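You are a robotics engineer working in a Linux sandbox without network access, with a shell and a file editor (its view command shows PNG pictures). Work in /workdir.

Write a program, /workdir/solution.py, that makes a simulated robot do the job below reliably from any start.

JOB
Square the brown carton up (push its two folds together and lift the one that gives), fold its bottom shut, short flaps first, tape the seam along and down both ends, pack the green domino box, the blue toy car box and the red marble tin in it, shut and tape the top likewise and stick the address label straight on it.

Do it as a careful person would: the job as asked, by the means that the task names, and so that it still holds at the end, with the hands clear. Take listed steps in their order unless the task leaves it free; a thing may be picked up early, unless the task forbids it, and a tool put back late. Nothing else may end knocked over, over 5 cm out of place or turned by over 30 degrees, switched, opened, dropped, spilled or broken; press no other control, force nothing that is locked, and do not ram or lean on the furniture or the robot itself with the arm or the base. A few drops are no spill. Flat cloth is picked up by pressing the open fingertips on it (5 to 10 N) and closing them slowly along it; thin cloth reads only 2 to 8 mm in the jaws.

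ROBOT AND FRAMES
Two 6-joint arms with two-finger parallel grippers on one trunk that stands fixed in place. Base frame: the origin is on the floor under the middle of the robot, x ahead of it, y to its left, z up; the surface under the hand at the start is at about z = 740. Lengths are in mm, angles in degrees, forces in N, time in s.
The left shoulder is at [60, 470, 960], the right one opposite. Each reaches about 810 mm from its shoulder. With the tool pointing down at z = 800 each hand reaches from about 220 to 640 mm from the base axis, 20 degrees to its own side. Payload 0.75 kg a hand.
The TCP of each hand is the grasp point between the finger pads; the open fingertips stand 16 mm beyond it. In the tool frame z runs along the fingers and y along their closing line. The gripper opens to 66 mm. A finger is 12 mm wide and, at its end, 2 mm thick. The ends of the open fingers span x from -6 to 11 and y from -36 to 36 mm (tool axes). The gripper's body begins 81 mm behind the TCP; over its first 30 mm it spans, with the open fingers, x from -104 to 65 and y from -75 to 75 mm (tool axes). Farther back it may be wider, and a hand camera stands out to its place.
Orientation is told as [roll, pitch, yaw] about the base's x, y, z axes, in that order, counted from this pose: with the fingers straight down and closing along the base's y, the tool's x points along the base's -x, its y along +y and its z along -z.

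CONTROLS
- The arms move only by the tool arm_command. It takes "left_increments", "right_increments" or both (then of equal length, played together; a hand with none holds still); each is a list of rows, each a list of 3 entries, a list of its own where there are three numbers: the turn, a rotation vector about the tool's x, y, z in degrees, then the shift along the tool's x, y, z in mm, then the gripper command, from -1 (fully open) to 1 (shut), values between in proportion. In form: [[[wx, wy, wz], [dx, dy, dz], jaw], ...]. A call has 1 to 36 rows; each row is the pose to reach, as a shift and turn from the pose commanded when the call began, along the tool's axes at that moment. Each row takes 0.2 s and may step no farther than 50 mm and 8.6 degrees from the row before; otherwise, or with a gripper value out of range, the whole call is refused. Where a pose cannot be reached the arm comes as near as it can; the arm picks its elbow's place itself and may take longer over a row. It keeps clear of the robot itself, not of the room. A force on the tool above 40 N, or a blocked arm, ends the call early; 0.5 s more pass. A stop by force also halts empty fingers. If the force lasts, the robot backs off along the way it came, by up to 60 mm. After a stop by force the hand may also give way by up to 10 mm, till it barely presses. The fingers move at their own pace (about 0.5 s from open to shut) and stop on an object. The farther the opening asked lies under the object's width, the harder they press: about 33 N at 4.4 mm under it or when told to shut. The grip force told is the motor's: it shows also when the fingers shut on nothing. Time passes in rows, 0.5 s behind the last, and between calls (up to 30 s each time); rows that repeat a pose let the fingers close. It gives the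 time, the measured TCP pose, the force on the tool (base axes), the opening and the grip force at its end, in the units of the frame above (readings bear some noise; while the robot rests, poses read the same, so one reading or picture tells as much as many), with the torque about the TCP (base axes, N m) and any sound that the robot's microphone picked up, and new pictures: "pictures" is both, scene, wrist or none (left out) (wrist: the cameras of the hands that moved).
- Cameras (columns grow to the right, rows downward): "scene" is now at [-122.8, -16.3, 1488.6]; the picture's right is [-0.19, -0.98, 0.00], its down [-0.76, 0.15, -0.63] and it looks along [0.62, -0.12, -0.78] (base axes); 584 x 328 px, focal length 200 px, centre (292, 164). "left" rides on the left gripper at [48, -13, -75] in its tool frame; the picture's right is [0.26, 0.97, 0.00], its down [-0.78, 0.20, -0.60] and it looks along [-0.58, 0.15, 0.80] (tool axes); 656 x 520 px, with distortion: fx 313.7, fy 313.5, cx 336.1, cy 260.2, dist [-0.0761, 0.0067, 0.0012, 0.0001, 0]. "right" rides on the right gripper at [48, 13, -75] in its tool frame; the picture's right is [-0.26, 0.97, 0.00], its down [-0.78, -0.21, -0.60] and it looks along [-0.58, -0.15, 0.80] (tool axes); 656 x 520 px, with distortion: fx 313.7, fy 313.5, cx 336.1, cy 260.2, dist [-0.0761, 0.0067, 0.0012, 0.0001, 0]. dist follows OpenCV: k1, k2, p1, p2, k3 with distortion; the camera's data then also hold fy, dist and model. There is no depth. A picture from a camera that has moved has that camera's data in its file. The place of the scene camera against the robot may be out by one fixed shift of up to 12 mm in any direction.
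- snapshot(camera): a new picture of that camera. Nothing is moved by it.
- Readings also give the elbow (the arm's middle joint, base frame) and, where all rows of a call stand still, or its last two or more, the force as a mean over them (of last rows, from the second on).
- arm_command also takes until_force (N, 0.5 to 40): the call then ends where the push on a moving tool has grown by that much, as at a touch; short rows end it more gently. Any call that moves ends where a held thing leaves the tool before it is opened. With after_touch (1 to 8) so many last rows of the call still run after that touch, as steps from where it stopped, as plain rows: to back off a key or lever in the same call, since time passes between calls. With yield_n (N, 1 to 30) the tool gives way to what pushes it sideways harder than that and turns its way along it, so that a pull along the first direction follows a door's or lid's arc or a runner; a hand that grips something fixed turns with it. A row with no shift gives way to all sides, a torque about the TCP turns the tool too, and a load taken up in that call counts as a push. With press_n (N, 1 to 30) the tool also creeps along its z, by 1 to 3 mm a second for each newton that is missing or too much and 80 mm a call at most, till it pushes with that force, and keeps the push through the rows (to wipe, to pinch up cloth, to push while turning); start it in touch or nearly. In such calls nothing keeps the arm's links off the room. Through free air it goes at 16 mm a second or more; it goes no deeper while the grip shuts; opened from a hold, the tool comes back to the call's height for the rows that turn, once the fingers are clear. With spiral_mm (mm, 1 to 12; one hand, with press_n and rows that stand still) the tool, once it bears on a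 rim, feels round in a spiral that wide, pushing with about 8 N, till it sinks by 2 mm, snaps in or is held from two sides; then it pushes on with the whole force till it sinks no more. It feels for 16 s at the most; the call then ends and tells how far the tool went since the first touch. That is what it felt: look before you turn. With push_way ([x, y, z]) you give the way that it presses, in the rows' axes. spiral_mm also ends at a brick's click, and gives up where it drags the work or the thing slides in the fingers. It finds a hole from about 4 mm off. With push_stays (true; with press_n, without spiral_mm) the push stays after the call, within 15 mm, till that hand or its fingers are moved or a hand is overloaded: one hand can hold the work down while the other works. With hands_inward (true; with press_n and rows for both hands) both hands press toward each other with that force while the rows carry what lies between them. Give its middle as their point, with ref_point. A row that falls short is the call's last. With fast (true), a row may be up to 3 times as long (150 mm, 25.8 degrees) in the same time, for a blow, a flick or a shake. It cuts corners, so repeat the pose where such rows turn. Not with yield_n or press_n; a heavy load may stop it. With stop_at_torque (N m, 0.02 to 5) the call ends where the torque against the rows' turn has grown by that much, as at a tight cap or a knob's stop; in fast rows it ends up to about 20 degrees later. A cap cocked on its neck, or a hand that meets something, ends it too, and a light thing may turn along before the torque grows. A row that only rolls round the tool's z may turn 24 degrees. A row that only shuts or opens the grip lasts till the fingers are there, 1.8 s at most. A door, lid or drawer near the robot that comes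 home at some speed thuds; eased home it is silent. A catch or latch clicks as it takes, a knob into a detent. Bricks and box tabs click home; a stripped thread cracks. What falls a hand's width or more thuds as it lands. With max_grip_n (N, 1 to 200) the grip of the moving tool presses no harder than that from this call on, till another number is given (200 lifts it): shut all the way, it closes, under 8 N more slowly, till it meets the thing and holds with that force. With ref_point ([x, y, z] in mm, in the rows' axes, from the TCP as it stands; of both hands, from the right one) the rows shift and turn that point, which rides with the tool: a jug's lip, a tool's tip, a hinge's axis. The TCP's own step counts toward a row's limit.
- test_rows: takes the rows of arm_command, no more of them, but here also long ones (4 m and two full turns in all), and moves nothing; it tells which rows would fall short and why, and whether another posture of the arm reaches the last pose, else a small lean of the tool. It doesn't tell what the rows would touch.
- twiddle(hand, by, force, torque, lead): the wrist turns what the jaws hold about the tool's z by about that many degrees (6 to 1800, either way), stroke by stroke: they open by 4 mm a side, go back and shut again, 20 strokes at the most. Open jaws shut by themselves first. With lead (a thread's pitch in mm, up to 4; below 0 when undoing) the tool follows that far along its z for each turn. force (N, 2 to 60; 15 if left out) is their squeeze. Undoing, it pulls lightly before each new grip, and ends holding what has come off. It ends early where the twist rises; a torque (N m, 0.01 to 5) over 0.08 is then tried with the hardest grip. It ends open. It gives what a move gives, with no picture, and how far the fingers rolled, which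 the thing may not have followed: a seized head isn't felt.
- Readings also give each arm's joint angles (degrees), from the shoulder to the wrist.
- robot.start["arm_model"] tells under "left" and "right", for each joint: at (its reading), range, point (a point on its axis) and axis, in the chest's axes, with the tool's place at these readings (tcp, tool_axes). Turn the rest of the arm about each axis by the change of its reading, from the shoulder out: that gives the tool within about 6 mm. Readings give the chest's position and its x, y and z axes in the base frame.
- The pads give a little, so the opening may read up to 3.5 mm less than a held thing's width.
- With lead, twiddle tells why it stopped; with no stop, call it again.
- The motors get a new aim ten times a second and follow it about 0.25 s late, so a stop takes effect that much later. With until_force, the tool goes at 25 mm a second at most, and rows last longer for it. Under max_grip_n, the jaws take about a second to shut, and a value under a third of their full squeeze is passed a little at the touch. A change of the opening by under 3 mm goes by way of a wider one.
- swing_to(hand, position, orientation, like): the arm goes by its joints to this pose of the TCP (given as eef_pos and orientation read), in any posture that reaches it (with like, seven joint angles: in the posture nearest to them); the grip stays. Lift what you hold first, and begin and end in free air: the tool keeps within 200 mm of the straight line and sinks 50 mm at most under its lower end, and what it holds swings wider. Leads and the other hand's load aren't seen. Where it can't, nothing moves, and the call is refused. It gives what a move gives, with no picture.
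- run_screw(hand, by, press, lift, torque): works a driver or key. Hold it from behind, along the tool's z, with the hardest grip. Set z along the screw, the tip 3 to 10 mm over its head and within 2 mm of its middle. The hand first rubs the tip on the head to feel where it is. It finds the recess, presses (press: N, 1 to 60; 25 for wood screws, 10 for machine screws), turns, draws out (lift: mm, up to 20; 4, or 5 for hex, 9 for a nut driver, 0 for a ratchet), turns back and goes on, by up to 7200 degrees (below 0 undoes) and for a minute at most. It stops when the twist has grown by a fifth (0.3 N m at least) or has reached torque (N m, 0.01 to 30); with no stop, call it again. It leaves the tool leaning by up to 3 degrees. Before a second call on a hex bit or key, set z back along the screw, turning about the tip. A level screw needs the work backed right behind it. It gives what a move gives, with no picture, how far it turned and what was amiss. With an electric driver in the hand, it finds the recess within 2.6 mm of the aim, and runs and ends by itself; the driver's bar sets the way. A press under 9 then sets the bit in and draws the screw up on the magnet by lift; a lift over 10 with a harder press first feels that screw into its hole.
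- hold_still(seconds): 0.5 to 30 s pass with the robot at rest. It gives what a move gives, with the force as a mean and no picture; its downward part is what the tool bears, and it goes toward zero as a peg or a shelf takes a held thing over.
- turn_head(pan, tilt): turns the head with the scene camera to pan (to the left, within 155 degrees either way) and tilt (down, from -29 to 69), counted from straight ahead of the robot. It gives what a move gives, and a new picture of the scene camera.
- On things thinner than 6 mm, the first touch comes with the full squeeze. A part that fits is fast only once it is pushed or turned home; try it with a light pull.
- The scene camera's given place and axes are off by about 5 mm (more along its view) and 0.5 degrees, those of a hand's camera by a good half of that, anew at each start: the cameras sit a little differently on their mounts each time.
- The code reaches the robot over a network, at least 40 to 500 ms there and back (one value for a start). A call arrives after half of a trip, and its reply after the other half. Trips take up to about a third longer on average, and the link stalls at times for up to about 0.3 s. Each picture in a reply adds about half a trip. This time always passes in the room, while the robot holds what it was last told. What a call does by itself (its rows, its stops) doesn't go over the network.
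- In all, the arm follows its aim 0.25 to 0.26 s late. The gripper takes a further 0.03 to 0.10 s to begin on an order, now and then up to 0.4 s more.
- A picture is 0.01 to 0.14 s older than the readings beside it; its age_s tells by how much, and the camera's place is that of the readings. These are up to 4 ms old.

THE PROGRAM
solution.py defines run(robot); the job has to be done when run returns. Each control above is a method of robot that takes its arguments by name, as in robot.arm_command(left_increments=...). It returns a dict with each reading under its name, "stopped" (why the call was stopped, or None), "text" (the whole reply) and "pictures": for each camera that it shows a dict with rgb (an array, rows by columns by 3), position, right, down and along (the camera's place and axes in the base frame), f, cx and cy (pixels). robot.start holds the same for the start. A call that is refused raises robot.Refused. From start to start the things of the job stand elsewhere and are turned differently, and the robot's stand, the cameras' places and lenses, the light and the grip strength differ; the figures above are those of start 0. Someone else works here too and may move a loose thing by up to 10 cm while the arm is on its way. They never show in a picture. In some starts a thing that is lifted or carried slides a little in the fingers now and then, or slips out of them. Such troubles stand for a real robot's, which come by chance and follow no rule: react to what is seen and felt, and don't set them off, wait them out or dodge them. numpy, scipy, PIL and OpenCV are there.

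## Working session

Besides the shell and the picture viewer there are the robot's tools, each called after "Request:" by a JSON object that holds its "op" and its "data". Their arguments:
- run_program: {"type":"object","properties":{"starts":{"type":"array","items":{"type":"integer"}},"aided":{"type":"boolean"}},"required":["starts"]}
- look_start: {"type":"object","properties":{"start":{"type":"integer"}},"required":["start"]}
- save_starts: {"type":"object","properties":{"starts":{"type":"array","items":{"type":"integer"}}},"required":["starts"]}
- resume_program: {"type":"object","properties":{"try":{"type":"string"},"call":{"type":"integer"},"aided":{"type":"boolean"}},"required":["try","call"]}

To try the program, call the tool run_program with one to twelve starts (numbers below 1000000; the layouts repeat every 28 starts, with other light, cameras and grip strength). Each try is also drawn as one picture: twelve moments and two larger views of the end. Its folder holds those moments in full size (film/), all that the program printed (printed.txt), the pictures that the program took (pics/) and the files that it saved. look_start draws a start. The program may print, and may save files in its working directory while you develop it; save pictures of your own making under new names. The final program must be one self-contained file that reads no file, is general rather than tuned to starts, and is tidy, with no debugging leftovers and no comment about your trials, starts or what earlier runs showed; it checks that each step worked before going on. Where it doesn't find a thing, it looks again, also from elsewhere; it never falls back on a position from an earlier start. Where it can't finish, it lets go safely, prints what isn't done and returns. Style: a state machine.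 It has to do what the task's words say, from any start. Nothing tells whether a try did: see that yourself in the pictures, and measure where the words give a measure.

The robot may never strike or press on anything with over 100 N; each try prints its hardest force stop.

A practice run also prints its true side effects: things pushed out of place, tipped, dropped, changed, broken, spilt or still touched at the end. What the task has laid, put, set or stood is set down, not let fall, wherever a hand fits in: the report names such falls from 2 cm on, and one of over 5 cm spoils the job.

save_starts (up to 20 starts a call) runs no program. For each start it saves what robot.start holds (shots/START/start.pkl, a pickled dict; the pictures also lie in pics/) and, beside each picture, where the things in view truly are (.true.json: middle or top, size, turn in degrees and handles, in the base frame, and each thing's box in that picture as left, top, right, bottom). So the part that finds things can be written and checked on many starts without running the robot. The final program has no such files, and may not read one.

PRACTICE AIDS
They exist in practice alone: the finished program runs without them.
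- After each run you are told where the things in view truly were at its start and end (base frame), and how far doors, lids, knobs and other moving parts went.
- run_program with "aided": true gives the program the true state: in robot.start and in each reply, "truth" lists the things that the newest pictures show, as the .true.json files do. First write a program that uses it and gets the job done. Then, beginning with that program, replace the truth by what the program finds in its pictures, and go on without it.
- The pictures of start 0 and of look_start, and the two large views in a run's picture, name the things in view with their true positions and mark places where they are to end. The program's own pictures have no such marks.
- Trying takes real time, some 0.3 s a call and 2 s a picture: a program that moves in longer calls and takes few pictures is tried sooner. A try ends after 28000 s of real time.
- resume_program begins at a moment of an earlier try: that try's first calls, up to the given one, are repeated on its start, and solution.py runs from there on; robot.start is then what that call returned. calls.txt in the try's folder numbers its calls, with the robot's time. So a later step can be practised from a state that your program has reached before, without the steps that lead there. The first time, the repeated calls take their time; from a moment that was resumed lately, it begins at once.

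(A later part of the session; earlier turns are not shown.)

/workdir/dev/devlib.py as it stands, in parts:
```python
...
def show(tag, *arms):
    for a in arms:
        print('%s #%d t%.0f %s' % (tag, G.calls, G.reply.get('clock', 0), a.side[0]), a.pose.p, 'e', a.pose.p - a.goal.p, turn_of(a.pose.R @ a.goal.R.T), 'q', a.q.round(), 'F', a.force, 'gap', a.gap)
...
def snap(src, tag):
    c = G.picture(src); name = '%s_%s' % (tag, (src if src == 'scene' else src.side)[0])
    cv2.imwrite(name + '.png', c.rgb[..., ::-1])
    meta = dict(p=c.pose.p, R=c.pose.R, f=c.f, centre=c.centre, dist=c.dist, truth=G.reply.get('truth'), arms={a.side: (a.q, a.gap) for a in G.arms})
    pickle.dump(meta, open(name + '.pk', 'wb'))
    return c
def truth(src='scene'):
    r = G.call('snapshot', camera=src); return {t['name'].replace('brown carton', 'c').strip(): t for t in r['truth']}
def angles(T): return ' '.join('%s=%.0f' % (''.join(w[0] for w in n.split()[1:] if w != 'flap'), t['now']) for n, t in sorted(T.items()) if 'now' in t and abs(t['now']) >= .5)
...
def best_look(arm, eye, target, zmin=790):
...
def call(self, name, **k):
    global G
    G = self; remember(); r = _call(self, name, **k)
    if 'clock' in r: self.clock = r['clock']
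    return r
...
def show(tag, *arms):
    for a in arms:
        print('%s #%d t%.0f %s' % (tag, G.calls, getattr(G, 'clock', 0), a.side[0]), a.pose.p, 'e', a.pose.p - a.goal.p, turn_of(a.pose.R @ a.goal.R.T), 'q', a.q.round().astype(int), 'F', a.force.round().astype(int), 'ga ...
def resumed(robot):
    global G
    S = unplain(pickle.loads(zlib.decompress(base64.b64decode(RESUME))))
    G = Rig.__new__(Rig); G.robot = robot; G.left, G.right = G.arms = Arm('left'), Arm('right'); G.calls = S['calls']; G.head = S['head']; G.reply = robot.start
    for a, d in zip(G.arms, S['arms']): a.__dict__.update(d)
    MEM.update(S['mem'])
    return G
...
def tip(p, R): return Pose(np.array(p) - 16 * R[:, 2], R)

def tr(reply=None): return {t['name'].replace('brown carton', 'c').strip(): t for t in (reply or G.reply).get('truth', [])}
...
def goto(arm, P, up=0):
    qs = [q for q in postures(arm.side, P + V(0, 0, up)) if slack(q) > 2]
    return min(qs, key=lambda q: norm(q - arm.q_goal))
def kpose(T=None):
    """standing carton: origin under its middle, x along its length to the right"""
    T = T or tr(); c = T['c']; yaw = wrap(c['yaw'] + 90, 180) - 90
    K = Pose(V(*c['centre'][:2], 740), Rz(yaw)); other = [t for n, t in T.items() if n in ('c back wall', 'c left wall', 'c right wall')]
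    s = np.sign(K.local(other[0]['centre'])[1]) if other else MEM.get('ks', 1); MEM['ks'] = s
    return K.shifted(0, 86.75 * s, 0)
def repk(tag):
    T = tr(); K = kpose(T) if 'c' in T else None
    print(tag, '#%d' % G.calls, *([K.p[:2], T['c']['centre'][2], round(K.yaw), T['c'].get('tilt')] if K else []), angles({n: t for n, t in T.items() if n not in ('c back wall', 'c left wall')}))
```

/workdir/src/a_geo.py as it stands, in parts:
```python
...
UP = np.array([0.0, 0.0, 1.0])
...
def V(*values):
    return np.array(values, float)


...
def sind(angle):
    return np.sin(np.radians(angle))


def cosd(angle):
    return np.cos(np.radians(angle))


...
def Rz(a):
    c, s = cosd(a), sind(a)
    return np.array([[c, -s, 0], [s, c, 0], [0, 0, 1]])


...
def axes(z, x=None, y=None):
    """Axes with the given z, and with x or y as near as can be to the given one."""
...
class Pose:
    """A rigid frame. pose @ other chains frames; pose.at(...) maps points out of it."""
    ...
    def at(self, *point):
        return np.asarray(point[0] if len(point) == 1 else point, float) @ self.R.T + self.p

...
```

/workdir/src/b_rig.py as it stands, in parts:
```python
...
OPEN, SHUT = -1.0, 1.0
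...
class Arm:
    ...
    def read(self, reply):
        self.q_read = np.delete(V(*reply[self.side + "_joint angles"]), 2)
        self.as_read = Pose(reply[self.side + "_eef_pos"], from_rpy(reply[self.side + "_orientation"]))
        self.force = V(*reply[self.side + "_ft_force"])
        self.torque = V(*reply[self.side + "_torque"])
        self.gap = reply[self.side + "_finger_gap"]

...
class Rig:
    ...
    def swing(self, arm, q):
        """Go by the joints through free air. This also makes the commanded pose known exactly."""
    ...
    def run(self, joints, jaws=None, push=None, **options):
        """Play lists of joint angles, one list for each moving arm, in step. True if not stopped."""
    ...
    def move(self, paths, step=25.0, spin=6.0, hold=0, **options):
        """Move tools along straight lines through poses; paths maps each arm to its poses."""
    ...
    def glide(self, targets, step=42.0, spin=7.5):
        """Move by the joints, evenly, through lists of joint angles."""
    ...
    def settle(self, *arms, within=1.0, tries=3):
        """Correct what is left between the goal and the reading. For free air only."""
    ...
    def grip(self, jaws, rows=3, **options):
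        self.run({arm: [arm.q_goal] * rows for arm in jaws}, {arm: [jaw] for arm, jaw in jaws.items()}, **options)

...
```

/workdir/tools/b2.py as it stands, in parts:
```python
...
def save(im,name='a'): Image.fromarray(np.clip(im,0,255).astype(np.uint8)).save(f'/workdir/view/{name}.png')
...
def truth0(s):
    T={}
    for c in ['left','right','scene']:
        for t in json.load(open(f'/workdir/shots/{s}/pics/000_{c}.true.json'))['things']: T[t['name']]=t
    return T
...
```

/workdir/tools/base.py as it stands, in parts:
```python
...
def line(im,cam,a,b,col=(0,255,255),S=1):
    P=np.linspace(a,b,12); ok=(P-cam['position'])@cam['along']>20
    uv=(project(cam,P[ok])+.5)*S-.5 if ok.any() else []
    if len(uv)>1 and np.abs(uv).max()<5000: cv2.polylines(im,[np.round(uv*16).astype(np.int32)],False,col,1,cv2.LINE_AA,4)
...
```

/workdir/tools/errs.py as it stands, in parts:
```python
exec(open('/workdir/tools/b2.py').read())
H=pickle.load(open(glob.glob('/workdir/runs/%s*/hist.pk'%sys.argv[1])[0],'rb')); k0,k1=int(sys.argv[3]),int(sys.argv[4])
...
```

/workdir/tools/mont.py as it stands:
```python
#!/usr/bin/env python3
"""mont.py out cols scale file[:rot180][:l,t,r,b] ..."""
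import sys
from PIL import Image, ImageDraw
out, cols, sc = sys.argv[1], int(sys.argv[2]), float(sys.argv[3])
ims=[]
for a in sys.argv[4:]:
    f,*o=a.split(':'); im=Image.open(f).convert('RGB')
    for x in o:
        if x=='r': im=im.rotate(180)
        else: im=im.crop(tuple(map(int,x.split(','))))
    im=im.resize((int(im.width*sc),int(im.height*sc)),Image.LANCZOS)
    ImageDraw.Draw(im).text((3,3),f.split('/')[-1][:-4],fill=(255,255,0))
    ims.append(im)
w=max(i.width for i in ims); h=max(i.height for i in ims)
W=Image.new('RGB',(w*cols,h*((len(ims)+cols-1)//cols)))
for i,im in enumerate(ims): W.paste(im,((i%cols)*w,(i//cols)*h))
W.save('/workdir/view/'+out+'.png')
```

```bash
cd /workdir; tools/last
```

```text
18:43:33
/workdir/runs/026_start7
start #99 [ 410.7 -161. ] 876.0 -92 90 fb=1 rw=90
beside #104 t202 l [417.4   0.5 996.5] e [ 1.   0.1 -2.6] [-0.   0.2  0.2] q [ 46  35  55  21  71 131] F [ 9 -8  2] gap 0.0
beside #104 t202 r [ 404.9 -322.1  999.1] e [-0.1  0.4 -0. ] [-0.1 -0.3  0. ] q [  9  -1 107  29  70  92] F [7 1 0] gap 0.1
Traceback (most recent call last):
  File "solution.py", line 513, in dev_run
    try: main(robot)
         ~~~~^^^^^^^
  File "solution.py", line 551, in main
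    sweep(at, top); repk('top %d' % top); show('  ', L, R)
    ~~~~~^^^^^^^^^
  File "solution.py", line 548, in sweep
    g.move({arm: [p[arm] for p in path] for arm in g.arms})
    ~~~~~~^^^^^^^^^^^^^^^^^^^^^^^^^^^^^^^^^^^^^^^^^^^^^^^^^
  File "solution.py", line 346, in move
    joints[arm].append(arm.solve(now[arm].blend(ahead[arm], t), joints[arm][-1] if joints[arm] else None))
                       ~~~~~~~~~^^^^^^^^^^^^^^^^^^^^^^^^^^^^^^^^^^^^^^^^^^^^^^^^^^^^^^^^^^^^^^^^^^^^^^^^^
  File "solution.py", line 251, in solve
    raise Trouble("the %s hand cannot reach %s" % (self.side, np.round(pose.p)))
<run_path>.Trouble: the left hand cannot reach [414. -61. 993.]
```

```bash
cd /workdir; cat > tools/lay.py <<'E'
exec(open('/workdir/tools/b2.py').read())
S=.17; W,H=int(1200*S)+4,int(700*S)+4
big=np.full((H*7,W*4,3),255,np.uint8); all_=np.full((700,1200,3),255,np.uint8)
def rect(t,dx=0,size=None):
    a,b=(size or t['size'])[:2]; P=Pose(V(*t['centre'][:2],0),Rz(t['yaw']))
    return P.at([[dx+i*a/2,j*b/2,0] for i,j in((-1,-1),(1,-1),(1,1),(-1,1))])
for s in range(28):
    T=truth0(s)
    for n,col in (('brown carton',(200,150,90)),('green domino box',(0,160,0)),('blue toy car box',(0,0,255)),('red marble tin',(255,0,0)),('label feeder',(0,0,0)),('address label',(160,160,160)),('red tape gun',(255,120,0))):
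        if n not in T: print(s,'no',n); continue
        P=rect(T[n],85,(410,273)) if n=='brown carton' else rect(T[n])
        px=np.column_stack([550-P[:,1],850-P[:,0]])
        cv2.polylines(all_,[px.astype(np.int32)],True,col,1)
    print(s,*['%s(%d,%d,%d)'%(n.split()[-2][:3],*T[n]['centre'][:2],T[n]['yaw']) for n in ('brown carton','green domino box','blue toy car box','red marble tin','label feeder','red tape gun') if n in T])
for y in range(-600,600,100): cv2.putText(all_,str(y),(550-y-10,690),0,.4,(0,0,0)); cv2.line(all_,(550-y,670),(550-y,680),(0,0,0))
for x in range(200,900,100): cv2.putText(all_,str(x),(2,850-x),0,.4,(0,0,0))
save(all_)
E
python3 tools/lay.py
```

```text
0 bro(419,-63,-74) dom(451,163,131) car(504,304,11) mar(321,-396,-101) lab(638,174,-103) tap(549,-453,-7)
1 no brown carton
1 no red tape gun
1 dom(450,150,-3) car(471,270,-179) mar(410,-420,-90) lab(656,190,-90)
2 no red tape gun
2 bro(471,-91,-100) dom(453,155,-131) car(424,312,-47) mar(330,-479,57) lab(651,187,-74)
3 no red tape gun
3 bro(428,-24,-80) dom(480,151,-5) car(446,323,109) mar(402,-407,-79) lab(656,167,-98)
4 no red tape gun
4 bro(505,-45,-90) dom(498,168,-170) car(498,311,17) mar(410,-420,-90) lab(656,190,-90)
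5 no label feeder
5 no red tape gun
5 bro(415,-71,-104) dom(364,148,-13) car(412,276,46) mar(280,-436,13)
6 no red tape gun
6 bro(505,-45,-90) dom(533,184,86) car(426,251,177) mar(410,-420,-90) lab(656,190,-90)
7 bro(426,-65,-90) dom(370,183,28) car(471,357,-71) mar(294,-446,-81) lab(607,154,-119) tap(521,-446,-10)
8 bro(384,-123,-91) dom(378,278,-40) car(327,170,-7) mar(260,-470,-90) lab(506,140,-90) tap(419,-516,10)
9 no red tape gun
9 bro(447,-61,-94) dom(351,197,-163) car(372,326,128) mar(360,-420,-90) lab(606,190,-90)
10 no red tape gun
10 bro(450,-21,-95) dom(392,210,27) car(395,387,-131) mar(406,-409,-88) lab(635,198,-65)
11 no red tape gun
11 bro(475,-65,-98) dom(436,138,-165) car(494,324,-104) mar(336,-406,-92) lab(629,217,-113)
12 no label feeder
12 no red tape gun
12 bro(470,-27,-74) dom(436,154,-171) car(429,312,-133) mar(387,-405,-72)
13 no red tape gun
13 bro(403,-53,-91) dom(320,163,-16) car(394,300,-134) mar(368,-395,-118) lab(562,225,-61)
14 no red tape gun
14 bro(490,-50,-94) dom(483,123,-5) car(452,300,124) mar(332,-470,20) lab(653,234,-73)
15 no red tape gun
15 bro(505,-45,-90) dom(483,185,-8) car(543,305,71) mar(410,-420,-90) lab(656,190,-90)
16 no red tape gun
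16 bro(505,-45,-90) dom(483,148,-149) car(445,292,25) mar(356,-436,28) lab(656,190,-90)
17 no red tape gun
17 bro(455,-45,-90) dom(387,144,-4) car(458,235,-162) mar(307,-471,158) lab(606,190,-90)
18 no red tape gun
18 bro(505,-45,-90) dom(450,150,-3) car(414,320,101) mar(410,-420,-90) lab(656,190,-90)
19 no brown carton
19 no label feeder
19 dom(459,188,26) car(559,314,18) mar(385,-421,-101) tap(574,-437,27)
20 no red tape gun
20 bro(455,-45,-90) dom(445,175,86) car(400,340,-144) mar(360,-420,-90) lab(606,190,-90)
21 no brown carton
21 no label feeder
21 no red tape gun
21 dom(450,150,-3) car(546,323,-94) mar(410,-420,-90)
22 no red tape gun
22 bro(395,-69,-68) dom(337,212,74) car(405,358,138) mar(311,-384,-68) lab(562,249,-104)
23 no red tape gun
23 bro(456,-55,-96) dom(400,150,-3) car(379,333,67) mar(360,-420,-90) lab(606,190,-90)
24 bro(410,-173,-78) dom(337,189,91) car(245,227,-74) mar(249,-373,-83) lab(513,156,-106) tap(509,-516,-8)
25 no brown carton
25 no label feeder
25 no red tape gun
25 dom(492,203,16) car(572,318,139) mar(410,-420,-90)
26 no red tape gun
26 bro(505,-45,-90) dom(504,132,-176) car(551,321,-130) mar(410,-420,-90) lab(656,190,-90)
27 no red tape gun
27 bro(499,-114,-92) dom(513,105,-180) car(533,242,91) mar(353,-465,-23) lab(656,140,-90)
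```

View /workdir/view/a.png

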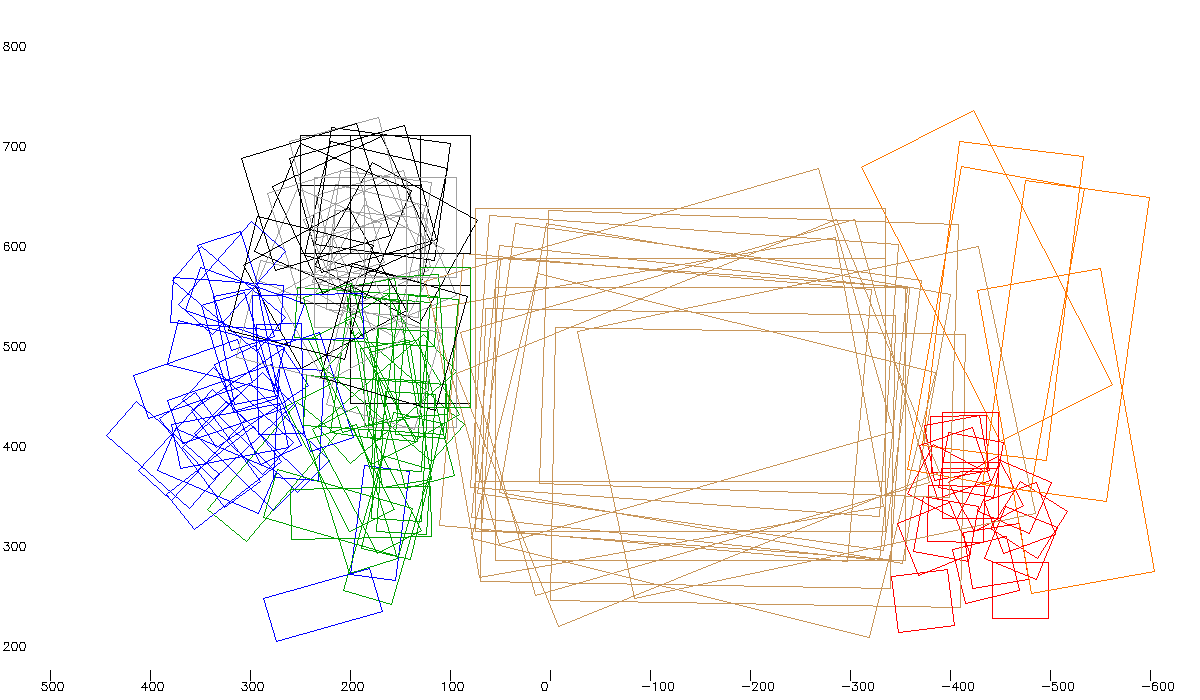

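```bash
cd /workdir; cat > dev/e11.py <<'E'
def main(robot):
    g = resumed(robot); L, R = g.arms
    truth(); K = kpose(); u = K.R[:, 0]; repk('start')
    def sq(s, B, out): return tip(B.at(s * (123.75 + out), 0, 153), axes(B.R @ V(-s, 0, 0), x=B.R @ V(0, -1, 0)))
    two = lambda B, out: {L: sq(-1, B, out), R: sq(1, B, out)}
    g.move(two(K, 0), step=8); g.run({L: [L.q_goal] * 3, R: [R.q_goal] * 3}, push={L: 8 * u, R: -8 * u})
    K2 = Pose((370, -60, 740), Rz(-90))
    g.move(two(K + 15 * UP, 0), step=8); g.move(two(K2 + 15 * UP, 0)); g.move(two(K2 - 2 * UP, 0), step=5)
    g.run({L: [L.q_goal] * 2, R: [R.q_goal] * 2}, push={L: 0 * u, R: 0 * u}); g.move(two(K2, 40), step=10)
    truth(); K = kpose(); u = K.R[:, 0]; repk('moved')
    def hand(s, phi, r=62, off=0):
        lean = np.interp(phi, (0, 90, 135), (32, 22, 8))
        n = V(s * cosd(phi), 0, sind(phi))
        p = V(s * 122, 0, 183) + r * V(-s * sind(phi), 0, cosd(phi)) + n * (1.75 + off + 6 * abs(cosd(phi + lean)))
        return tip(K.at(p), axes(K.R @ V(-s * sind(lean), 0, -cosd(lean)), x=-s * u))
    both = lambda *a, **k: {L: hand(-1, *a, **k), R: hand(1, *a, **k)}
    g.move({L: L.goal + V(0, 10, 80), R: R.goal + V(0, -10, 80)}, jaws={L: [SHUT], R: [SHUT]})
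    P = both(0, off=25); g.glide({a: goto(a, P[a]) for a in g.arms}); g.settle(L, R); show('beside', L, R)
    def sweep(a, b, off=0):
        path = [both(p, off=off) for p in np.linspace(a, b, int(abs(b - a) / 7.5) + 2)]
        g.move({arm: [p[arm] for p in path] for arm in g.arms})
    g.move(both(0, off=3), step=8); at = 0
    for top in (45, 90, 110, 122, 135):
        sweep(at, top); repk('top %d' % top)
        at = max(0, top - 70); sweep(top, at, 3); repk('  rest'); g.call('hold_still', seconds=5); repk('  5s')
    snap('scene', 'a')
E
tools/mk e11.py 024 98
```

```text
024_start7
built 18:46:42
```

Request:
{"op": "resume_program", "data": {"try": "024_start7", "call": 98, "aided": true}}

```text
start 7: the program ran to its end; ended at 276 s after 31 calls; force stops 0; side effects: none; picture: runs/027_start7/film.png
truly, at the start (base frame, mm): brown carton middle [426.0, -65.0, 742.0], turned -90.0 degrees; green domino box middle [370.0, 183.0, 758.0], turned 28.0 degrees; brown carton inside top [381.0, -65.0, 828.0], turned -90.0 degrees; blue toy car box middle [471.0, 357.0, 760.0], turned -71.0 degrees; red marble tin middle [294.0, -446.0, 766.0], turned -81.0 degrees; address label middle [579.0, 170.0, 815.0], turned -119.0 degrees; brown carton front bottom flap middle [332.0, -65.0, 742.0], turned to 0.0 degrees (shut 90.0, open 0.0); brown carton left bottom flap middle [336.0, -29.0, 749.0], turned to 0.0 degrees (shut 90.0, open 0.0); brown carton back bottom flap middle [332.0, -234.0, 752.0], turned to 0.0 degrees (shut 90.0, open 0.0); brown carton left wall middle [426.0, -30.0, 749.0], turned to 2.0 degrees (shut 90.0, open 0.0); brown carton back wall middle [425.0, -235.0, 752.0], turned to 178.0 degrees (shut 90.0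, open 0.0); brown carton front top flap middle [520.0, -65.0, 742.0], turned to 0.0 degrees (shut 90.0, open 0.0); brown carton left top flap middle [516.0, -30.0, 749.0], turned to 0.0 degrees (shut 90.0, open 0.0); brown carton back top flap middle [519.0, -235.0, 752.0], turned to 0.0 degrees (shut 90.0, open 0.0); label feeder middle [607.0, 154.0, 777.0], turned -119.0 degrees; red tape gun middle [521.0, -446.0, 769.0], turned -10.0 degrees
truly, at the end (base frame, mm): brown carton middle [286.0, -50.0, 876.0], turned -90.0 degrees; green domino box middle [370.0, 183.0, 758.0], turned 28.0 degrees; brown carton inside top [373.0, -50.0, 921.0], turned -90.0 degrees; blue toy car box middle [471.0, 357.0, 760.0], turned -71.0 degrees; red marble tin middle [294.0, -446.0, 766.0], turned -81.0 degrees; address label middle [579.0, 170.0, 815.0], turned -119.0 degrees; brown carton left bottom flap middle [371.0, 29.0, 939.0], turned to 67.9 degrees (shut 90.0, open 0.0); brown carton right bottom flap middle [375.0, -135.0, 939.0], turned to 68.8 degrees (shut 90.0, open 0.0); brown carton left wall middle [373.0, 69.0, 876.0], turned to 87.8 degrees (shut 90.0, open 0.0); brown carton right wall middle [374.0, -175.0, 876.0], turned to 87.8 degrees (shut 90.0, open 0.0); brown carton front bottom flap middle [287.0, -50.0, 970.0], turned to 0.3 degrees (shut 90.0, open 0.0); brown carton back bottom flap middle [460.0, -56.0, 970.0], turned to 0.0 degrees (shut 90.0, open 0.0); brown carton back wall middle [460.0, -56.0, 876.0], turned to 92.2 degrees (shut 90.0, open 0.0); brown carton left top flap middle [373.0, 69.0, 787.0], turned to 0.0 degrees (shut 90.0, open 0.0); brown carton front top flap middle [287.0, -50.0, 783.0], turned to 0.8 degrees (shut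 90.0, open 0.0); brown carton back top flap middle [459.0, -56.0, 783.0], turned to 0.9 degrees (shut 90.0, open 0.0)
truly, parts that move: brown carton front bottom flap turns from 90 (shut) to 0 (open) degrees: 0 at the start, 0 to 0.8 on the way, 0.3 at the end; brown carton left bottom flap turns from 90 (shut) to 0 (open) degrees: 0 at the start, 0 to 127.5 on the way, 67.9 at the end; brown carton back bottom flap turns from 90 (shut) to 0 (open) degrees: 0 at the start, 0 to 0 on the way, 0 at the end; brown carton left wall turns from 90 (shut) to 0 (open) degrees: 2 at the start, 2 to 90.5 on the way, 87.8 at the end; brown carton back wall turns from 90 (shut) to 0 (open) degrees: 178 at the start, 89.5 to 178 on the way, 92.2 at the end; brown carton front top flap turns from 90 (shut) to 0 (open) degrees: 0 at the start, -0.6 to 2.3 on the way, 0.8 at the end; brown carton left top flap turns from 90 (shut) to 0 (open) degrees: 0 at the start, 0 to 0 on the way, 0 at the end; brown carton back top flap turns from 90 (shut) to 0 (open) degrees: 0 at the start, 0 to 0.9 on the way, 0.9 at the end
```

```bash
cd /workdir; tools/last
```

```text
18:48:01
/workdir/runs/027_start7
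start #99 [ 410.7 -161. ] 876.0 -92 90 fb=1 rw=90
moved #107 [372.7 -54.5] 876.0 -89 90 fb=1 ft=-1 rw=88
beside #112 t213 l [ 369.   106.7 1001.4] e [-0.9 -1.1  2.8] [-0.3  0.  -0. ] q [ 40  10  95  29  57 119] F [0 0 2] gap 0.1
beside #112 t213 r [ 374.5 -216.9  999.1] e [-1.  -0.1  0.6] [ 0.3 -0.1 -0. ] q [ 25   0 107  33  62 101] F [6 3 0] gap 0.0
top 45 #114 [372.7 -50.5] 876.0 -89 90 ft=-1 lb=43 rb=44 rw=87
  rest #115 [370.7 -50.5] 876.0 -89 90 ft=0 lb=19 rb=20 rw=88
  5s #116 [370.7 -50.5] 876.0 -89 90 ft=0 lb=19 rb=20 rw=88
top 90 #117 [373.8 -51. ] 876.0 -90 90 ft=1 lb=85 rb=87 rw=88
  rest #118 [370.8 -51. ] 876.0 -90 90 ft=2 lb=43 rb=44 rw=88
  5s #119 [370.8 -51. ] 876.0 -90 90 ft=2 lb=43 rb=44 rw=88
top 110 #120 [371.8 -51. ] 876.0 -90 90 ft=2 lb=103 rb=106 rw=88
  rest #121 [371.8 -51. ] 876.0 -90 90 ft=1 lb=54 rb=54 rw=88
  5s #122 [371.8 -51. ] 876.0 -90 90 ft=1 lb=54 rb=54 rw=88
top 122 #123 [372.8 -51. ] 876.0 -90 90 ft=1 lb=114 rb=117 rw=88
  rest #124 [372.8 -51. ] 876.0 -90 90 ft=1 lb=60 rb=61 rw=88
  5s #125 [372.8 -51. ] 876.0 -90 90 ft=1 lb=60 rb=61 rw=88
top 135 #126 [372.8 -50. ] 876.0 -90 90 ft=1 lb=128 rb=129 rw=88
  rest #127 [372.8 -50. ] 876.0 -90 90 ft=1 lb=68 rb=69 rw=88
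  5s #128 [372.8 -50. ] 876.0 -90 90 ft=1 lb=68 rb=69 rw=88
```

```bash
cd /workdir; cat > dev/e12.py <<'E'
def main(robot):
    g = resumed(robot); L, R = g.arms
    truth(); K = kpose(); u = K.R[:, 0]; repk('start')
    def hand(s, phi, r=62, off=0):
        n = V(0, s * cosd(phi), sind(phi))
        p = V(s * 25, s * 87, 187) + r * V(0, -s * sind(phi), cosd(phi)) + n * (1.75 + off + 5 * abs(cosd(phi)))
        return tip(K.at(p), axes(K.R @ V(-s * sind(32), -s * .15, -cosd(32)), x=-s * u))
    both = lambda *a, **k: {L: hand(-1, *a, **k), R: hand(1, *a, **k)}
    g.move({L: L.goal + V(0, 0, 70), R: R.goal + V(0, 0, 70)})
    P = both(0, off=20); g.move({a: P[a] + 50 * UP for a in g.arms}); g.move(P); g.settle(L, R); show('beside', L, R)
    def sweep(a, b, off=0):
        path = [both(p, off=off) for p in np.linspace(a, b, int(abs(b - a) / 5) + 2)]
        g.move({arm: [p[arm] for p in path] for arm in g.arms})
    g.move(both(0, off=3), step=8); at = 0
    for top in (10, 20, 30, 45, 60, 90):
        sweep(at, top); repk('top %d' % top); at = top; print('    ', L.force, R.force)
        if top == 30: snap('scene', 'a'); snap(L, 'a'); snap(R, 'a')
    snap('scene', 'b')
    sweep(90, 20, 3); repk('rest')
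    snap('scene', 'c')
E
tools/mk e12.py 027 128
```

```text
027_start7
built 18:49:25
```

Request:
{"op": "resume_program", "data": {"try": "027_start7", "call": 128, "aided": true}}

```text
start 7: the program ran to its end; ended at 304 s after 20 calls; force stops 1, the hardest at 40 N; side effects: none; picture: runs/028_start7/film.png
truly, at the start (base frame, mm): brown carton middle [426.0, -65.0, 742.0], turned -90.0 degrees; green domino box middle [370.0, 183.0, 758.0], turned 28.0 degrees; brown carton inside top [381.0, -65.0, 828.0], turned -90.0 degrees; blue toy car box middle [471.0, 357.0, 760.0], turned -71.0 degrees; red marble tin middle [294.0, -446.0, 766.0], turned -81.0 degrees; address label middle [579.0, 170.0, 815.0], turned -119.0 degrees; brown carton front bottom flap middle [332.0, -65.0, 742.0], turned to 0.0 degrees (shut 90.0, open 0.0); brown carton left bottom flap middle [336.0, -29.0, 749.0], turned to 0.0 degrees (shut 90.0, open 0.0); brown carton back bottom flap middle [332.0, -234.0, 752.0], turned to 0.0 degrees (shut 90.0, open 0.0); brown carton left wall middle [426.0, -30.0, 749.0], turned to 2.0 degrees (shut 90.0, open 0.0); brown carton back wall middle [425.0, -235.0, 752.0], turned to 178.0 degrees (shut 90.0, open 0.0); brown carton front top flap middle [520.0, -65.0, 742.0], turned to 0.0 degrees (shut 90.0, open 0.0); brown carton left top flap middle [516.0, -30.0, 749.0], turned to 0.0 degrees (shut 90.0, open 0.0); brown carton back top flap middle [519.0, -235.0, 752.0], turned to 0.0 degrees (shut 90.0, open 0.0); label feeder middle [607.0, 154.0, 777.0], turned -119.0 degrees; red tape gun middle [521.0, -446.0, 769.0], turned -10.0 degrees
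truly, at the end (base frame, mm): brown carton middle [299.0, -40.0, 876.0], turned -114.0 degrees; green domino box middle [370.0, 183.0, 758.0], turned 28.0 degrees; brown carton inside top [378.0, -75.0, 921.0], turned -114.0 degrees; blue toy car box middle [471.0, 357.0, 760.0], turned -71.0 degrees; red marble tin middle [294.0, -446.0, 766.0], turned -81.0 degrees; address label middle [579.0, 170.0, 815.0], turned -119.0 degrees; brown carton back bottom flap middle [456.0, -111.0, 970.0], turned to 1.4 degrees (shut 90.0, open 0.0); brown carton front bottom flap middle [300.0, -40.0, 970.0], turned to 1.4 degrees (shut 90.0, open 0.0); brown carton back wall middle [457.0, -111.0, 876.0], turned to 90.3 degrees (shut 90.0, open 0.0); brown carton left bottom flap middle [412.0, -1.0, 939.0], turned to 67.9 degrees (shut 90.0, open 0.0); brown carton right bottom flap middle [345.0, -150.0, 939.0], turned to 68.7 degrees (shut 90.0, open 0.0); brown carton right wall middle [328.0, -187.0, 876.0], turned to 89.7 degrees (shut 90.0, open 0.0); brown carton left wall middle [428.0, 36.0, 876.0], turned to 89.7 degrees (shut 90.0, open 0.0); brown carton back top flap middle [457.0, -111.0, 783.0], turned to 0.3 degrees (shut 90.0, open 0.0); brown carton front top flap middle [299.0, -39.0, 783.0], turned to -0.6 degrees (shut 90.0, open 0.0); brown carton right top flap middle [328.0, -187.0, 787.0], turned to -0.0 degrees (shut 90.0, open 0.0)
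truly, parts that move: brown carton front bottom flap turns from 90 (shut) to 0 (open) degrees: 0 at the start, 0 to 6.8 on the way, 1.4 at the end; brown carton left bottom flap turns from 90 (shut) to 0 (open) degrees: 0 at the start, 0 to 127.6 on the way, 67.9 at the end; brown carton back bottom flap turns from 90 (shut) to 0 (open) degrees: 0 at the start, 0 to 6.8 on the way, 1.4 at the end; brown carton left wall turns from 90 (shut) to 0 (open) degrees: 2 at the start, 2 to 90.5 on the way, 89.7 at the end; brown carton back wall turns from 90 (shut) to 0 (open) degrees: 178 at the start, 89.5 to 178 on the way, 90.3 at the end; brown carton front top flap turns from 90 (shut) to 0 (open) degrees: 0 at the start, -0.9 to 1.9 on the way, -0.6 at the end; brown carton left top flap turns from 90 (shut) to 0 (open) degrees: 0 at the start, 0 to 0 on the way, 0 at the end; brown carton back top flap turns from 90 (shut) to 0 (open) degrees: 0 at the start, 0 to 2 on the way, 0.3 at the end
```

```bash
cd /workdir; tools/last; tools/mont.py a 3 .8 L/a_s.png L/b_s.png L/c_s.png L/a_l.png:r L/a_r.png:r
```

```text
18:50:54
/workdir/runs/028_start7
start #129 [372.8 -50. ] 876.0 -90 90 ft=1 lb=68 rb=69 rw=88
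beside #135 t284 l [ 257.9  -15.8 1000.6] e [ 1.2  0.8 -1.9] [ 0.4 -0.3 -0. ] q [ 66  13  91   6  44 150] F [ 4 -7 -1] gap 0.0
beside #135 t284 r [489.6 -84.1 999.7] e [ 0.8 -0.7 -2.7] [-0.2  0.5 -0.2] q [ 31  40  46  32  85 124] F [-10  -7  -2] gap 0.1
top 10 #137 [372.4 -55.6] 876.0 -95 90 bb=6 fb=6 ft=1 lb=68 rb=69 rw=90
     [-7.   8.7 -0.9] [14.4  3.6  2.5]
top 20 #138 [372.1 -59.6] 876.0 -97 90 bb=6 fb=6 ft=1 lb=68 rb=69 rw=90
     [-14.7  12.7   1.4] [19.8 -0.6  3.4]
top 30 #139 [373.4 -65.1] 876.0 -100 90 bb=7 fb=7 ft=1 lb=68 rb=69 rw=90
     [-20.3  17.6   4. ] [24.8 -6.1  6.5]
top 45 #143 [377.2 -73. ] 876.0 -104 90 bb=7 fb=7 ft=1 lb=69 rb=69
     [-25.6  21.9  10.5] [30.3 -9.5 11.4]
  #144 stopped in row 5 (left hand): the force on the tool passed its limit at 40 N (the readings are from after the stop); the commanded pose is now the measured one
top 60 #144 [382.  -79.4] 876.0 -107 90 bb=6 bt=1 fb=6 ft=0 lb=69 rb=69
     [0.6 1.1 1.8] [-2.4 -4.6 -2. ]
top 90 #145 [385.5 -80.8] 876.0 -108 90 bb=7 bt=2 fb=7 ft=-1 lb=68 rb=69
     [-17.7  10.3  18.5] [20.  -7.3 22.3]
rest #147 [378.3 -75.3] 876.0 -114 90 bb=1 fb=1 ft=-1 lb=68 rb=69
```

View /workdir/view/a.png

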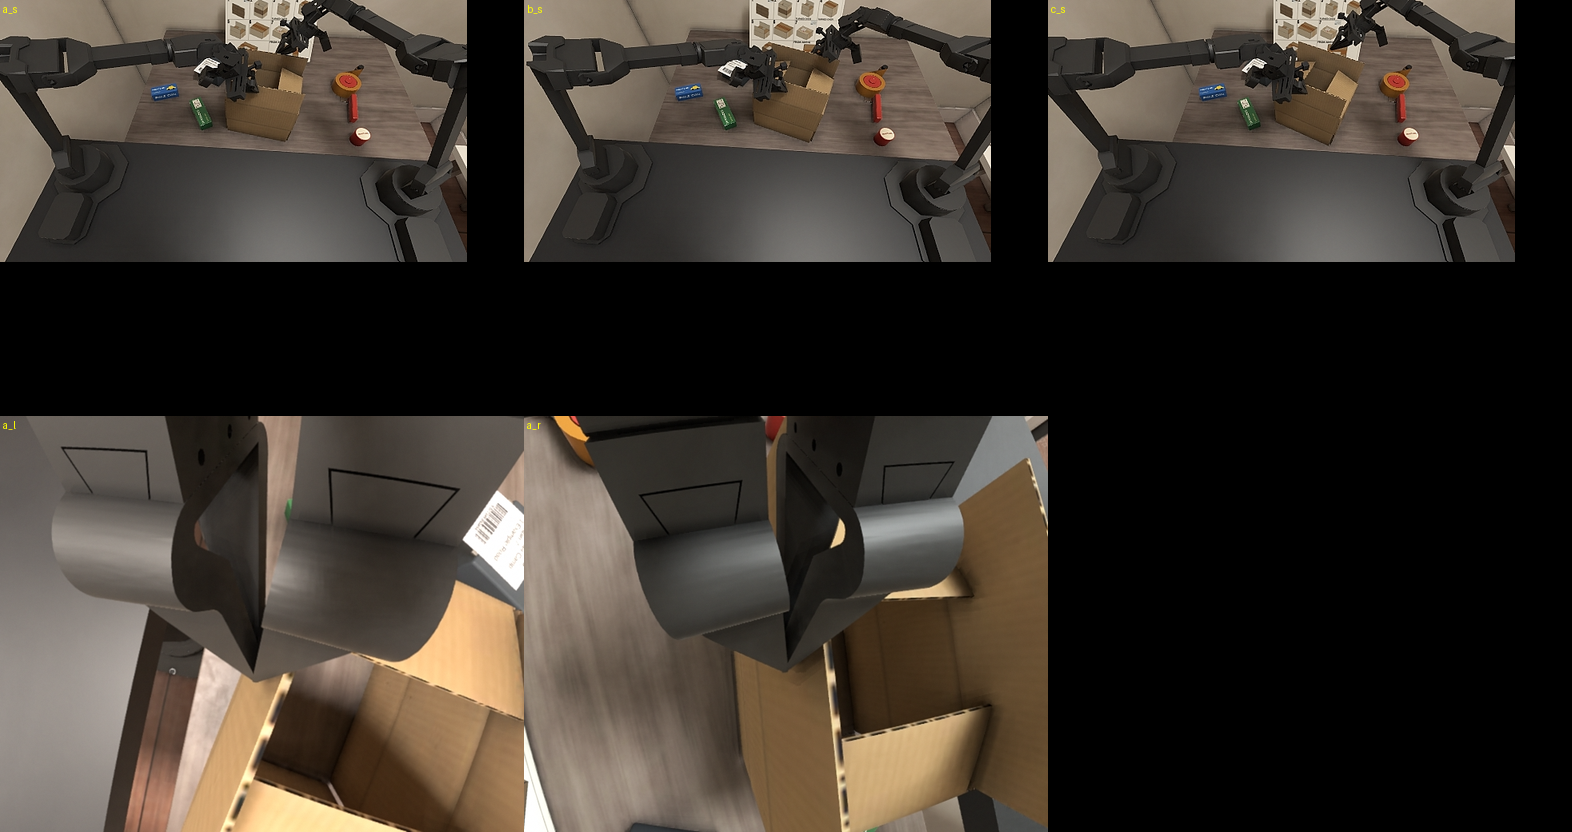

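```bash
cd /workdir; cat > dev/e13.py <<'E'
def main(robot):
    g = resumed(robot); L, R = g.arms
    T = truth(); GUN = Pose(T['red tape gun']['centre'], Rz(T['red tape gun']['yaw']))
    g.move({L: L.goal + V(0, 40, 90), R: R.goal + V(0, -40, 90)}, jaws={L: [OPEN], R: [OPEN]})
    for k, (eye, at) in enumerate([((40, -10, 200), (60, -10, 0)), ((110, -30, 150), (120, -30, 0)), ((-60, 120, 130), (60, -10, 0)), ((-100, -120, 130), (0, -10, 0))]):
        q = best_look(R, GUN.at(eye), GUN.at(at), 815)
        if q is None: print('no', k); continue
        g.swing(R, q); snap(R, 'g%d' % k)
    P = tip(GUN.at(-45, -17, -18), axes(-UP, x=GUN.R[:, 0]))
    g.swing(R, goto(R, P, 90)); g.move({R: P}, step=10); g.settle(R); show('at', R); snap(R, 'at')
    g.grip({R: SHUT}); show('grip', R); print(R.gap, g.reply['right_grip_force'], tr()['red tape gun'])
    g.call('hold_still', seconds=1); f0 = R.force; print(R.force, R.torque)
    g.move({R: P + V(0, 0, 40)}, step=5); show('lift', R); print(tr()['red tape gun'], R.torque); snap(R, 'lift')
    g.move({R: P + V(0, 0, 150)}); show('lift', R); print(tr()['red tape gun'], R.torque); snap('scene', 'lift')
E
tools/mk e13.py 027 128
```

```text
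027_start7
built 18:54:52
```

Request:
{"op": "resume_program", "data": {"try": "027_start7", "call": 128, "aided": true}}

```text
start 7: the program ran to its end; ended at 276 s after 1 calls; force stops 0; side effects: none; picture: runs/029_start7/film.png
truly, at the start (base frame, mm): brown carton middle [426.0, -65.0, 742.0], turned -90.0 degrees; green domino box middle [370.0, 183.0, 758.0], turned 28.0 degrees; brown carton inside top [381.0, -65.0, 828.0], turned -90.0 degrees; blue toy car box middle [471.0, 357.0, 760.0], turned -71.0 degrees; red marble tin middle [294.0, -446.0, 766.0], turned -81.0 degrees; address label middle [579.0, 170.0, 815.0], turned -119.0 degrees; brown carton front bottom flap middle [332.0, -65.0, 742.0], turned to 0.0 degrees (shut 90.0, open 0.0); brown carton left bottom flap middle [336.0, -29.0, 749.0], turned to 0.0 degrees (shut 90.0, open 0.0); brown carton back bottom flap middle [332.0, -234.0, 752.0], turned to 0.0 degrees (shut 90.0, open 0.0); brown carton left wall middle [426.0, -30.0, 749.0], turned to 2.0 degrees (shut 90.0, open 0.0); brown carton back wall middle [425.0, -235.0, 752.0], turned to 178.0 degrees (shut 90.0, open 0.0); brown carton front top flap middle [520.0, -65.0, 742.0], turned to 0.0 degrees (shut 90.0, open 0.0); brown carton left top flap middle [516.0, -30.0, 749.0], turned to 0.0 degrees (shut 90.0, open 0.0); brown carton back top flap middle [519.0, -235.0, 752.0], turned to 0.0 degrees (shut 90.0, open 0.0); label feeder middle [607.0, 154.0, 777.0], turned -119.0 degrees; red tape gun middle [521.0, -446.0, 769.0], turned -10.0 degrees
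truly, at the end (base frame, mm): brown carton middle [286.0, -50.0, 876.0], turned -90.0 degrees; green domino box middle [370.0, 183.0, 758.0], turned 28.0 degrees; brown carton inside top [373.0, -50.0, 921.0], turned -90.0 degrees; blue toy car box middle [471.0, 357.0, 760.0], turned -71.0 degrees; red marble tin middle [294.0, -446.0, 766.0], turned -81.0 degrees; address label middle [579.0, 170.0, 815.0], turned -119.0 degrees; brown carton left bottom flap middle [372.0, 29.0, 939.0], turned to 68.1 degrees (shut 90.0, open 0.0); brown carton right bottom flap middle [374.0, -134.0, 939.0], turned to 69.0 degrees (shut 90.0, open 0.0); brown carton left wall middle [373.0, 69.0, 876.0], turned to 87.9 degrees (shut 90.0, open 0.0); brown carton right wall middle [373.0, -175.0, 876.0], turned to 87.9 degrees (shut 90.0, open 0.0); brown carton front bottom flap middle [287.0, -50.0, 970.0], turned to 0.3 degrees (shut 90.0, open 0.0); brown carton back bottom flap middle [460.0, -56.0, 970.0], turned to 0.0 degrees (shut 90.0, open 0.0); brown carton back wall middle [460.0, -56.0, 876.0], turned to 92.1 degrees (shut 90.0, open 0.0); brown carton left top flap middle [373.0, 69.0, 787.0], turned to 0.0 degrees (shut 90.0, open 0.0); brown carton right top flap middle [373.0, -175.0, 787.0], turned to -0.0 degrees (shut 90.0, open 0.0); brown carton front top flap middle [287.0, -50.0, 783.0], turned to 1.0 degrees (shut 90.0, open 0.0)
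truly, parts that move: brown carton front bottom flap turns from 90 (shut) to 0 (open) degrees: 0 at the start, 0 to 0.3 on the way, 0.3 at the end; brown carton left bottom flap turns from 90 (shut) to 0 (open) degrees: 0 at the start, 0 to 68.1 on the way, 68.1 at the end; brown carton back bottom flap turns from 90 (shut) to 0 (open) degrees: 0 at the start, 0 to 0 on the way, 0 at the end; brown carton left wall turns from 90 (shut) to 0 (open) degrees: 2 at the start, 2 to 87.9 on the way, 87.9 at the end; brown carton back wall turns from 90 (shut) to 0 (open) degrees: 178 at the start, 92.1 to 178 on the way, 92.1 at the end; brown carton front top flap turns from 90 (shut) to 0 (open) degrees: 0 at the start, 0 to 1 on the way, 1 at the end; brown carton left top flap turns from 90 (shut) to 0 (open) degrees: 0 at the start, 0 to 0 on the way, 0 at the end; brown carton back top flap turns from 90 (shut) to 0 (open) degrees: 0 at the start, 0 to 0 on the way, 0 at the end
```

```bash
cd /workdir; tools/last 330; tools/mont.py a 3 .8 L/g?_r.png L/at_r.png L/lift_r.png
```

```text
18:55:19
/workdir/runs/029_start7
Traceback (most recent call last):
  File "solution.py", line 513, in dev_run
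    try: main(robot)
         ~~~~^^^^^^^
  File "solution.py", line 537, in main
    T = truth(); GUN = Pose(T['red tape gun']['centre'], Rz(T['red tape gun']['yaw']))
                            ~^^^^^^^^^^^^^^^^
KeyError: 'red tape gun'Traceback (most recent call last):
  File "/workdir/tools/mont.py", line 8, in <module>
    f,*o=a.split(':'); im=Image.open(f).convert('RGB')
                          ~~~~~~~~~~^^^
    fp = builtins.open(filename, "rb")
FileNotFoundError: [Errno 2] No such file or directory: 'L/g?_r.png'
```

View /workdir/view/a.png

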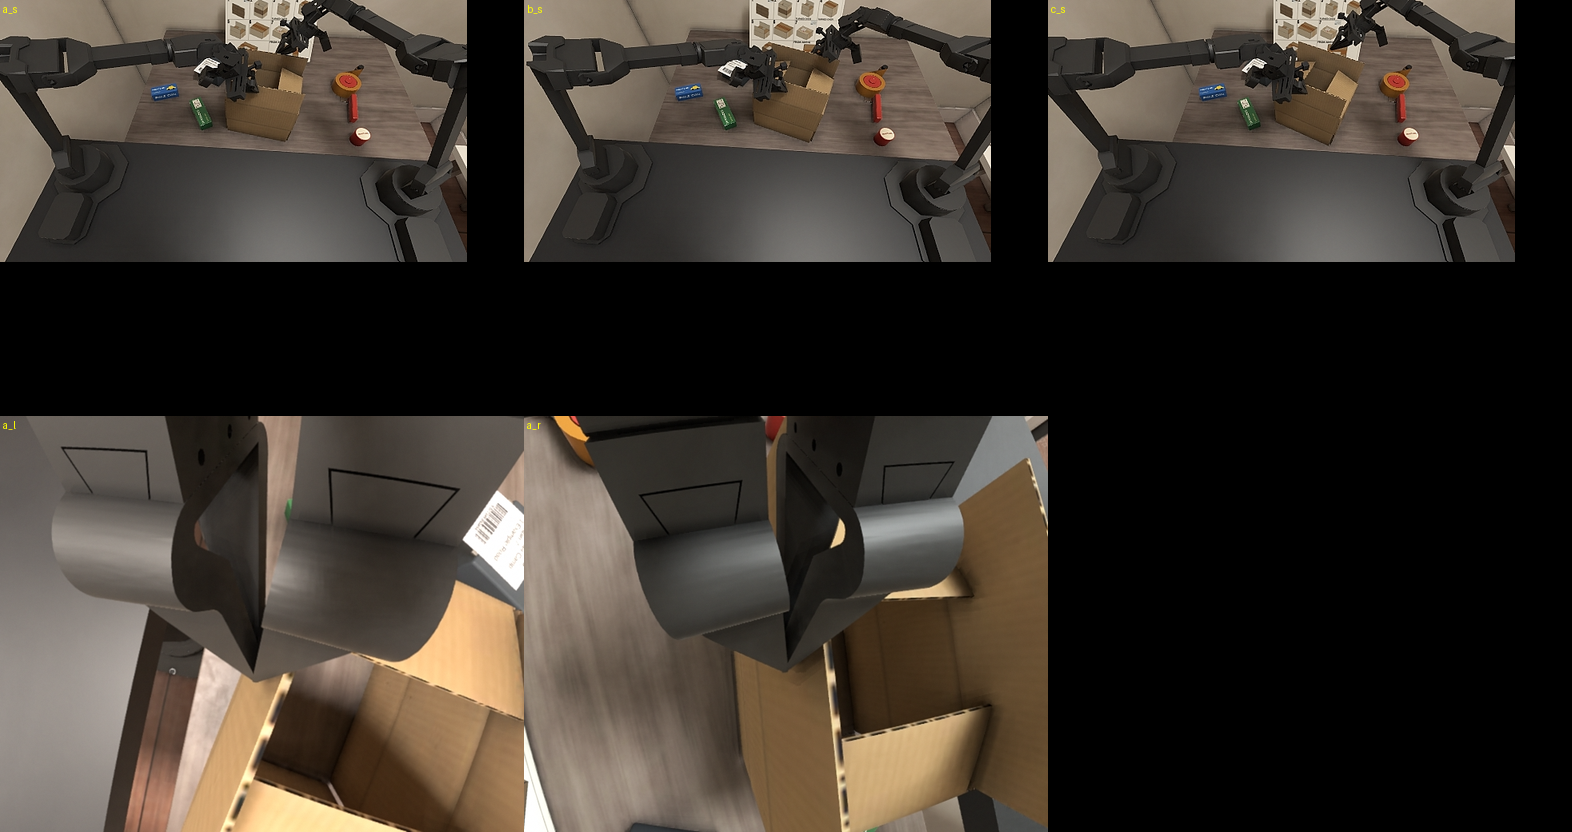

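```bash
cd /workdir; sed -i "s/    T = truth(); GUN = .*/    GUN = Pose((521, -446, 769), Rz(-10))/; s/tr()\['red tape gun'\]/tr().get('red tape gun')/g" dev/e13.py; tools/mk e13.py 027 128
```

```text
027_start7
built 18:55:36
```

Request:
{"op": "resume_program", "data": {"try": "027_start7", "call": 128, "aided": true}}

```text
start 7: the program ran to its end; ended at 304 s after 19 calls; force stops 0; side effects: pc gun is still touched; picture: runs/030_start7/film.png
truly, at the start (base frame, mm): brown carton middle [426.0, -65.0, 742.0], turned -90.0 degrees; green domino box middle [370.0, 183.0, 758.0], turned 28.0 degrees; brown carton inside top [381.0, -65.0, 828.0], turned -90.0 degrees; blue toy car box middle [471.0, 357.0, 760.0], turned -71.0 degrees; red marble tin middle [294.0, -446.0, 766.0], turned -81.0 degrees; address label middle [579.0, 170.0, 815.0], turned -119.0 degrees; brown carton front bottom flap middle [332.0, -65.0, 742.0], turned to 0.0 degrees (shut 90.0, open 0.0); brown carton left bottom flap middle [336.0, -29.0, 749.0], turned to 0.0 degrees (shut 90.0, open 0.0); brown carton back bottom flap middle [332.0, -234.0, 752.0], turned to 0.0 degrees (shut 90.0, open 0.0); brown carton left wall middle [426.0, -30.0, 749.0], turned to 2.0 degrees (shut 90.0, open 0.0); brown carton back wall middle [425.0, -235.0, 752.0], turned to 178.0 degrees (shut 90.0, open 0.0); brown carton front top flap middle [520.0, -65.0, 742.0], turned to 0.0 degrees (shut 90.0, open 0.0); brown carton left top flap middle [516.0, -30.0, 749.0], turned to 0.0 degrees (shut 90.0, open 0.0); brown carton back top flap middle [519.0, -235.0, 752.0], turned to 0.0 degrees (shut 90.0, open 0.0); label feeder middle [607.0, 154.0, 777.0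], turned -119.0 degrees; red tape gun middle [521.0, -446.0, 769.0], turned -10.0 degrees
truly, at the end (base frame, mm): brown carton middle [286.0, -50.0, 876.0], turned -90.0 degrees; green domino box middle [370.0, 183.0, 758.0], turned 28.0 degrees; brown carton inside top [373.0, -50.0, 921.0], turned -90.0 degrees; blue toy car box middle [471.0, 357.0, 760.0], turned -71.0 degrees; red marble tin middle [294.0, -446.0, 766.0], turned -81.0 degrees; address label middle [579.0, 170.0, 815.0], turned -119.0 degrees; red tape gun middle [521.0, -446.0, 897.0], turned -10.0 degrees; brown carton left bottom flap middle [372.0, 29.0, 939.0], turned to 68.1 degrees (shut 90.0, open 0.0); brown carton front bottom flap middle [287.0, -50.0, 970.0], turned to 0.3 degrees (shut 90.0, open 0.0); brown carton back bottom flap middle [460.0, -56.0, 970.0], turned to 0.0 degrees (shut 90.0, open 0.0); brown carton left wall middle [373.0, 69.0, 876.0], turned to 87.9 degrees (shut 90.0, open 0.0); brown carton right bottom flap middle [374.0, -134.0, 939.0], turned to 69.0 degrees (shut 90.0, open 0.0); brown carton back wall middle [460.0, -56.0, 876.0], turned to 92.1 degrees (shut 90.0, open 0.0); brown carton right wall middle [373.0, -175.0, 876.0], turned to 87.9 degrees (shut 90.0, open 0.0); brown carton front top flap middle [287.0, -50.0, 783.0], turned to 1.0 degrees (shut 90.0, open 0.0); brown carton back top flap middle [459.0, -56.0, 783.0], turned to 1.0 degrees (shut 90.0, open 0.0)
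truly, parts that move: brown carton front bottom flap turns from 90 (shut) to 0 (open) degrees: 0 at the start, 0 to 0.3 on the way, 0.3 at the end; brown carton left bottom flap turns from 90 (shut) to 0 (open) degrees: 0 at the start, 0 to 68.1 on the way, 68.1 at the end; brown carton back bottom flap turns from 90 (shut) to 0 (open) degrees: 0 at the start, 0 to 0 on the way, 0 at the end; brown carton left wall turns from 90 (shut) to 0 (open) degrees: 2 at the start, 2 to 87.9 on the way, 87.9 at the end; brown carton back wall turns from 90 (shut) to 0 (open) degrees: 178 at the start, 92.1 to 178 on the way, 92.1 at the end; brown carton front top flap turns from 90 (shut) to 0 (open) degrees: 0 at the start, 0 to 1 on the way, 1 at the end; brown carton left top flap turns from 90 (shut) to 0 (open) degrees: 0 at the start, 0 to 0 on the way, 0 at the end; brown carton back top flap turns from 90 (shut) to 0 (open) degrees: 0 at the start, 0 to 1 on the way, 1 at the end
```

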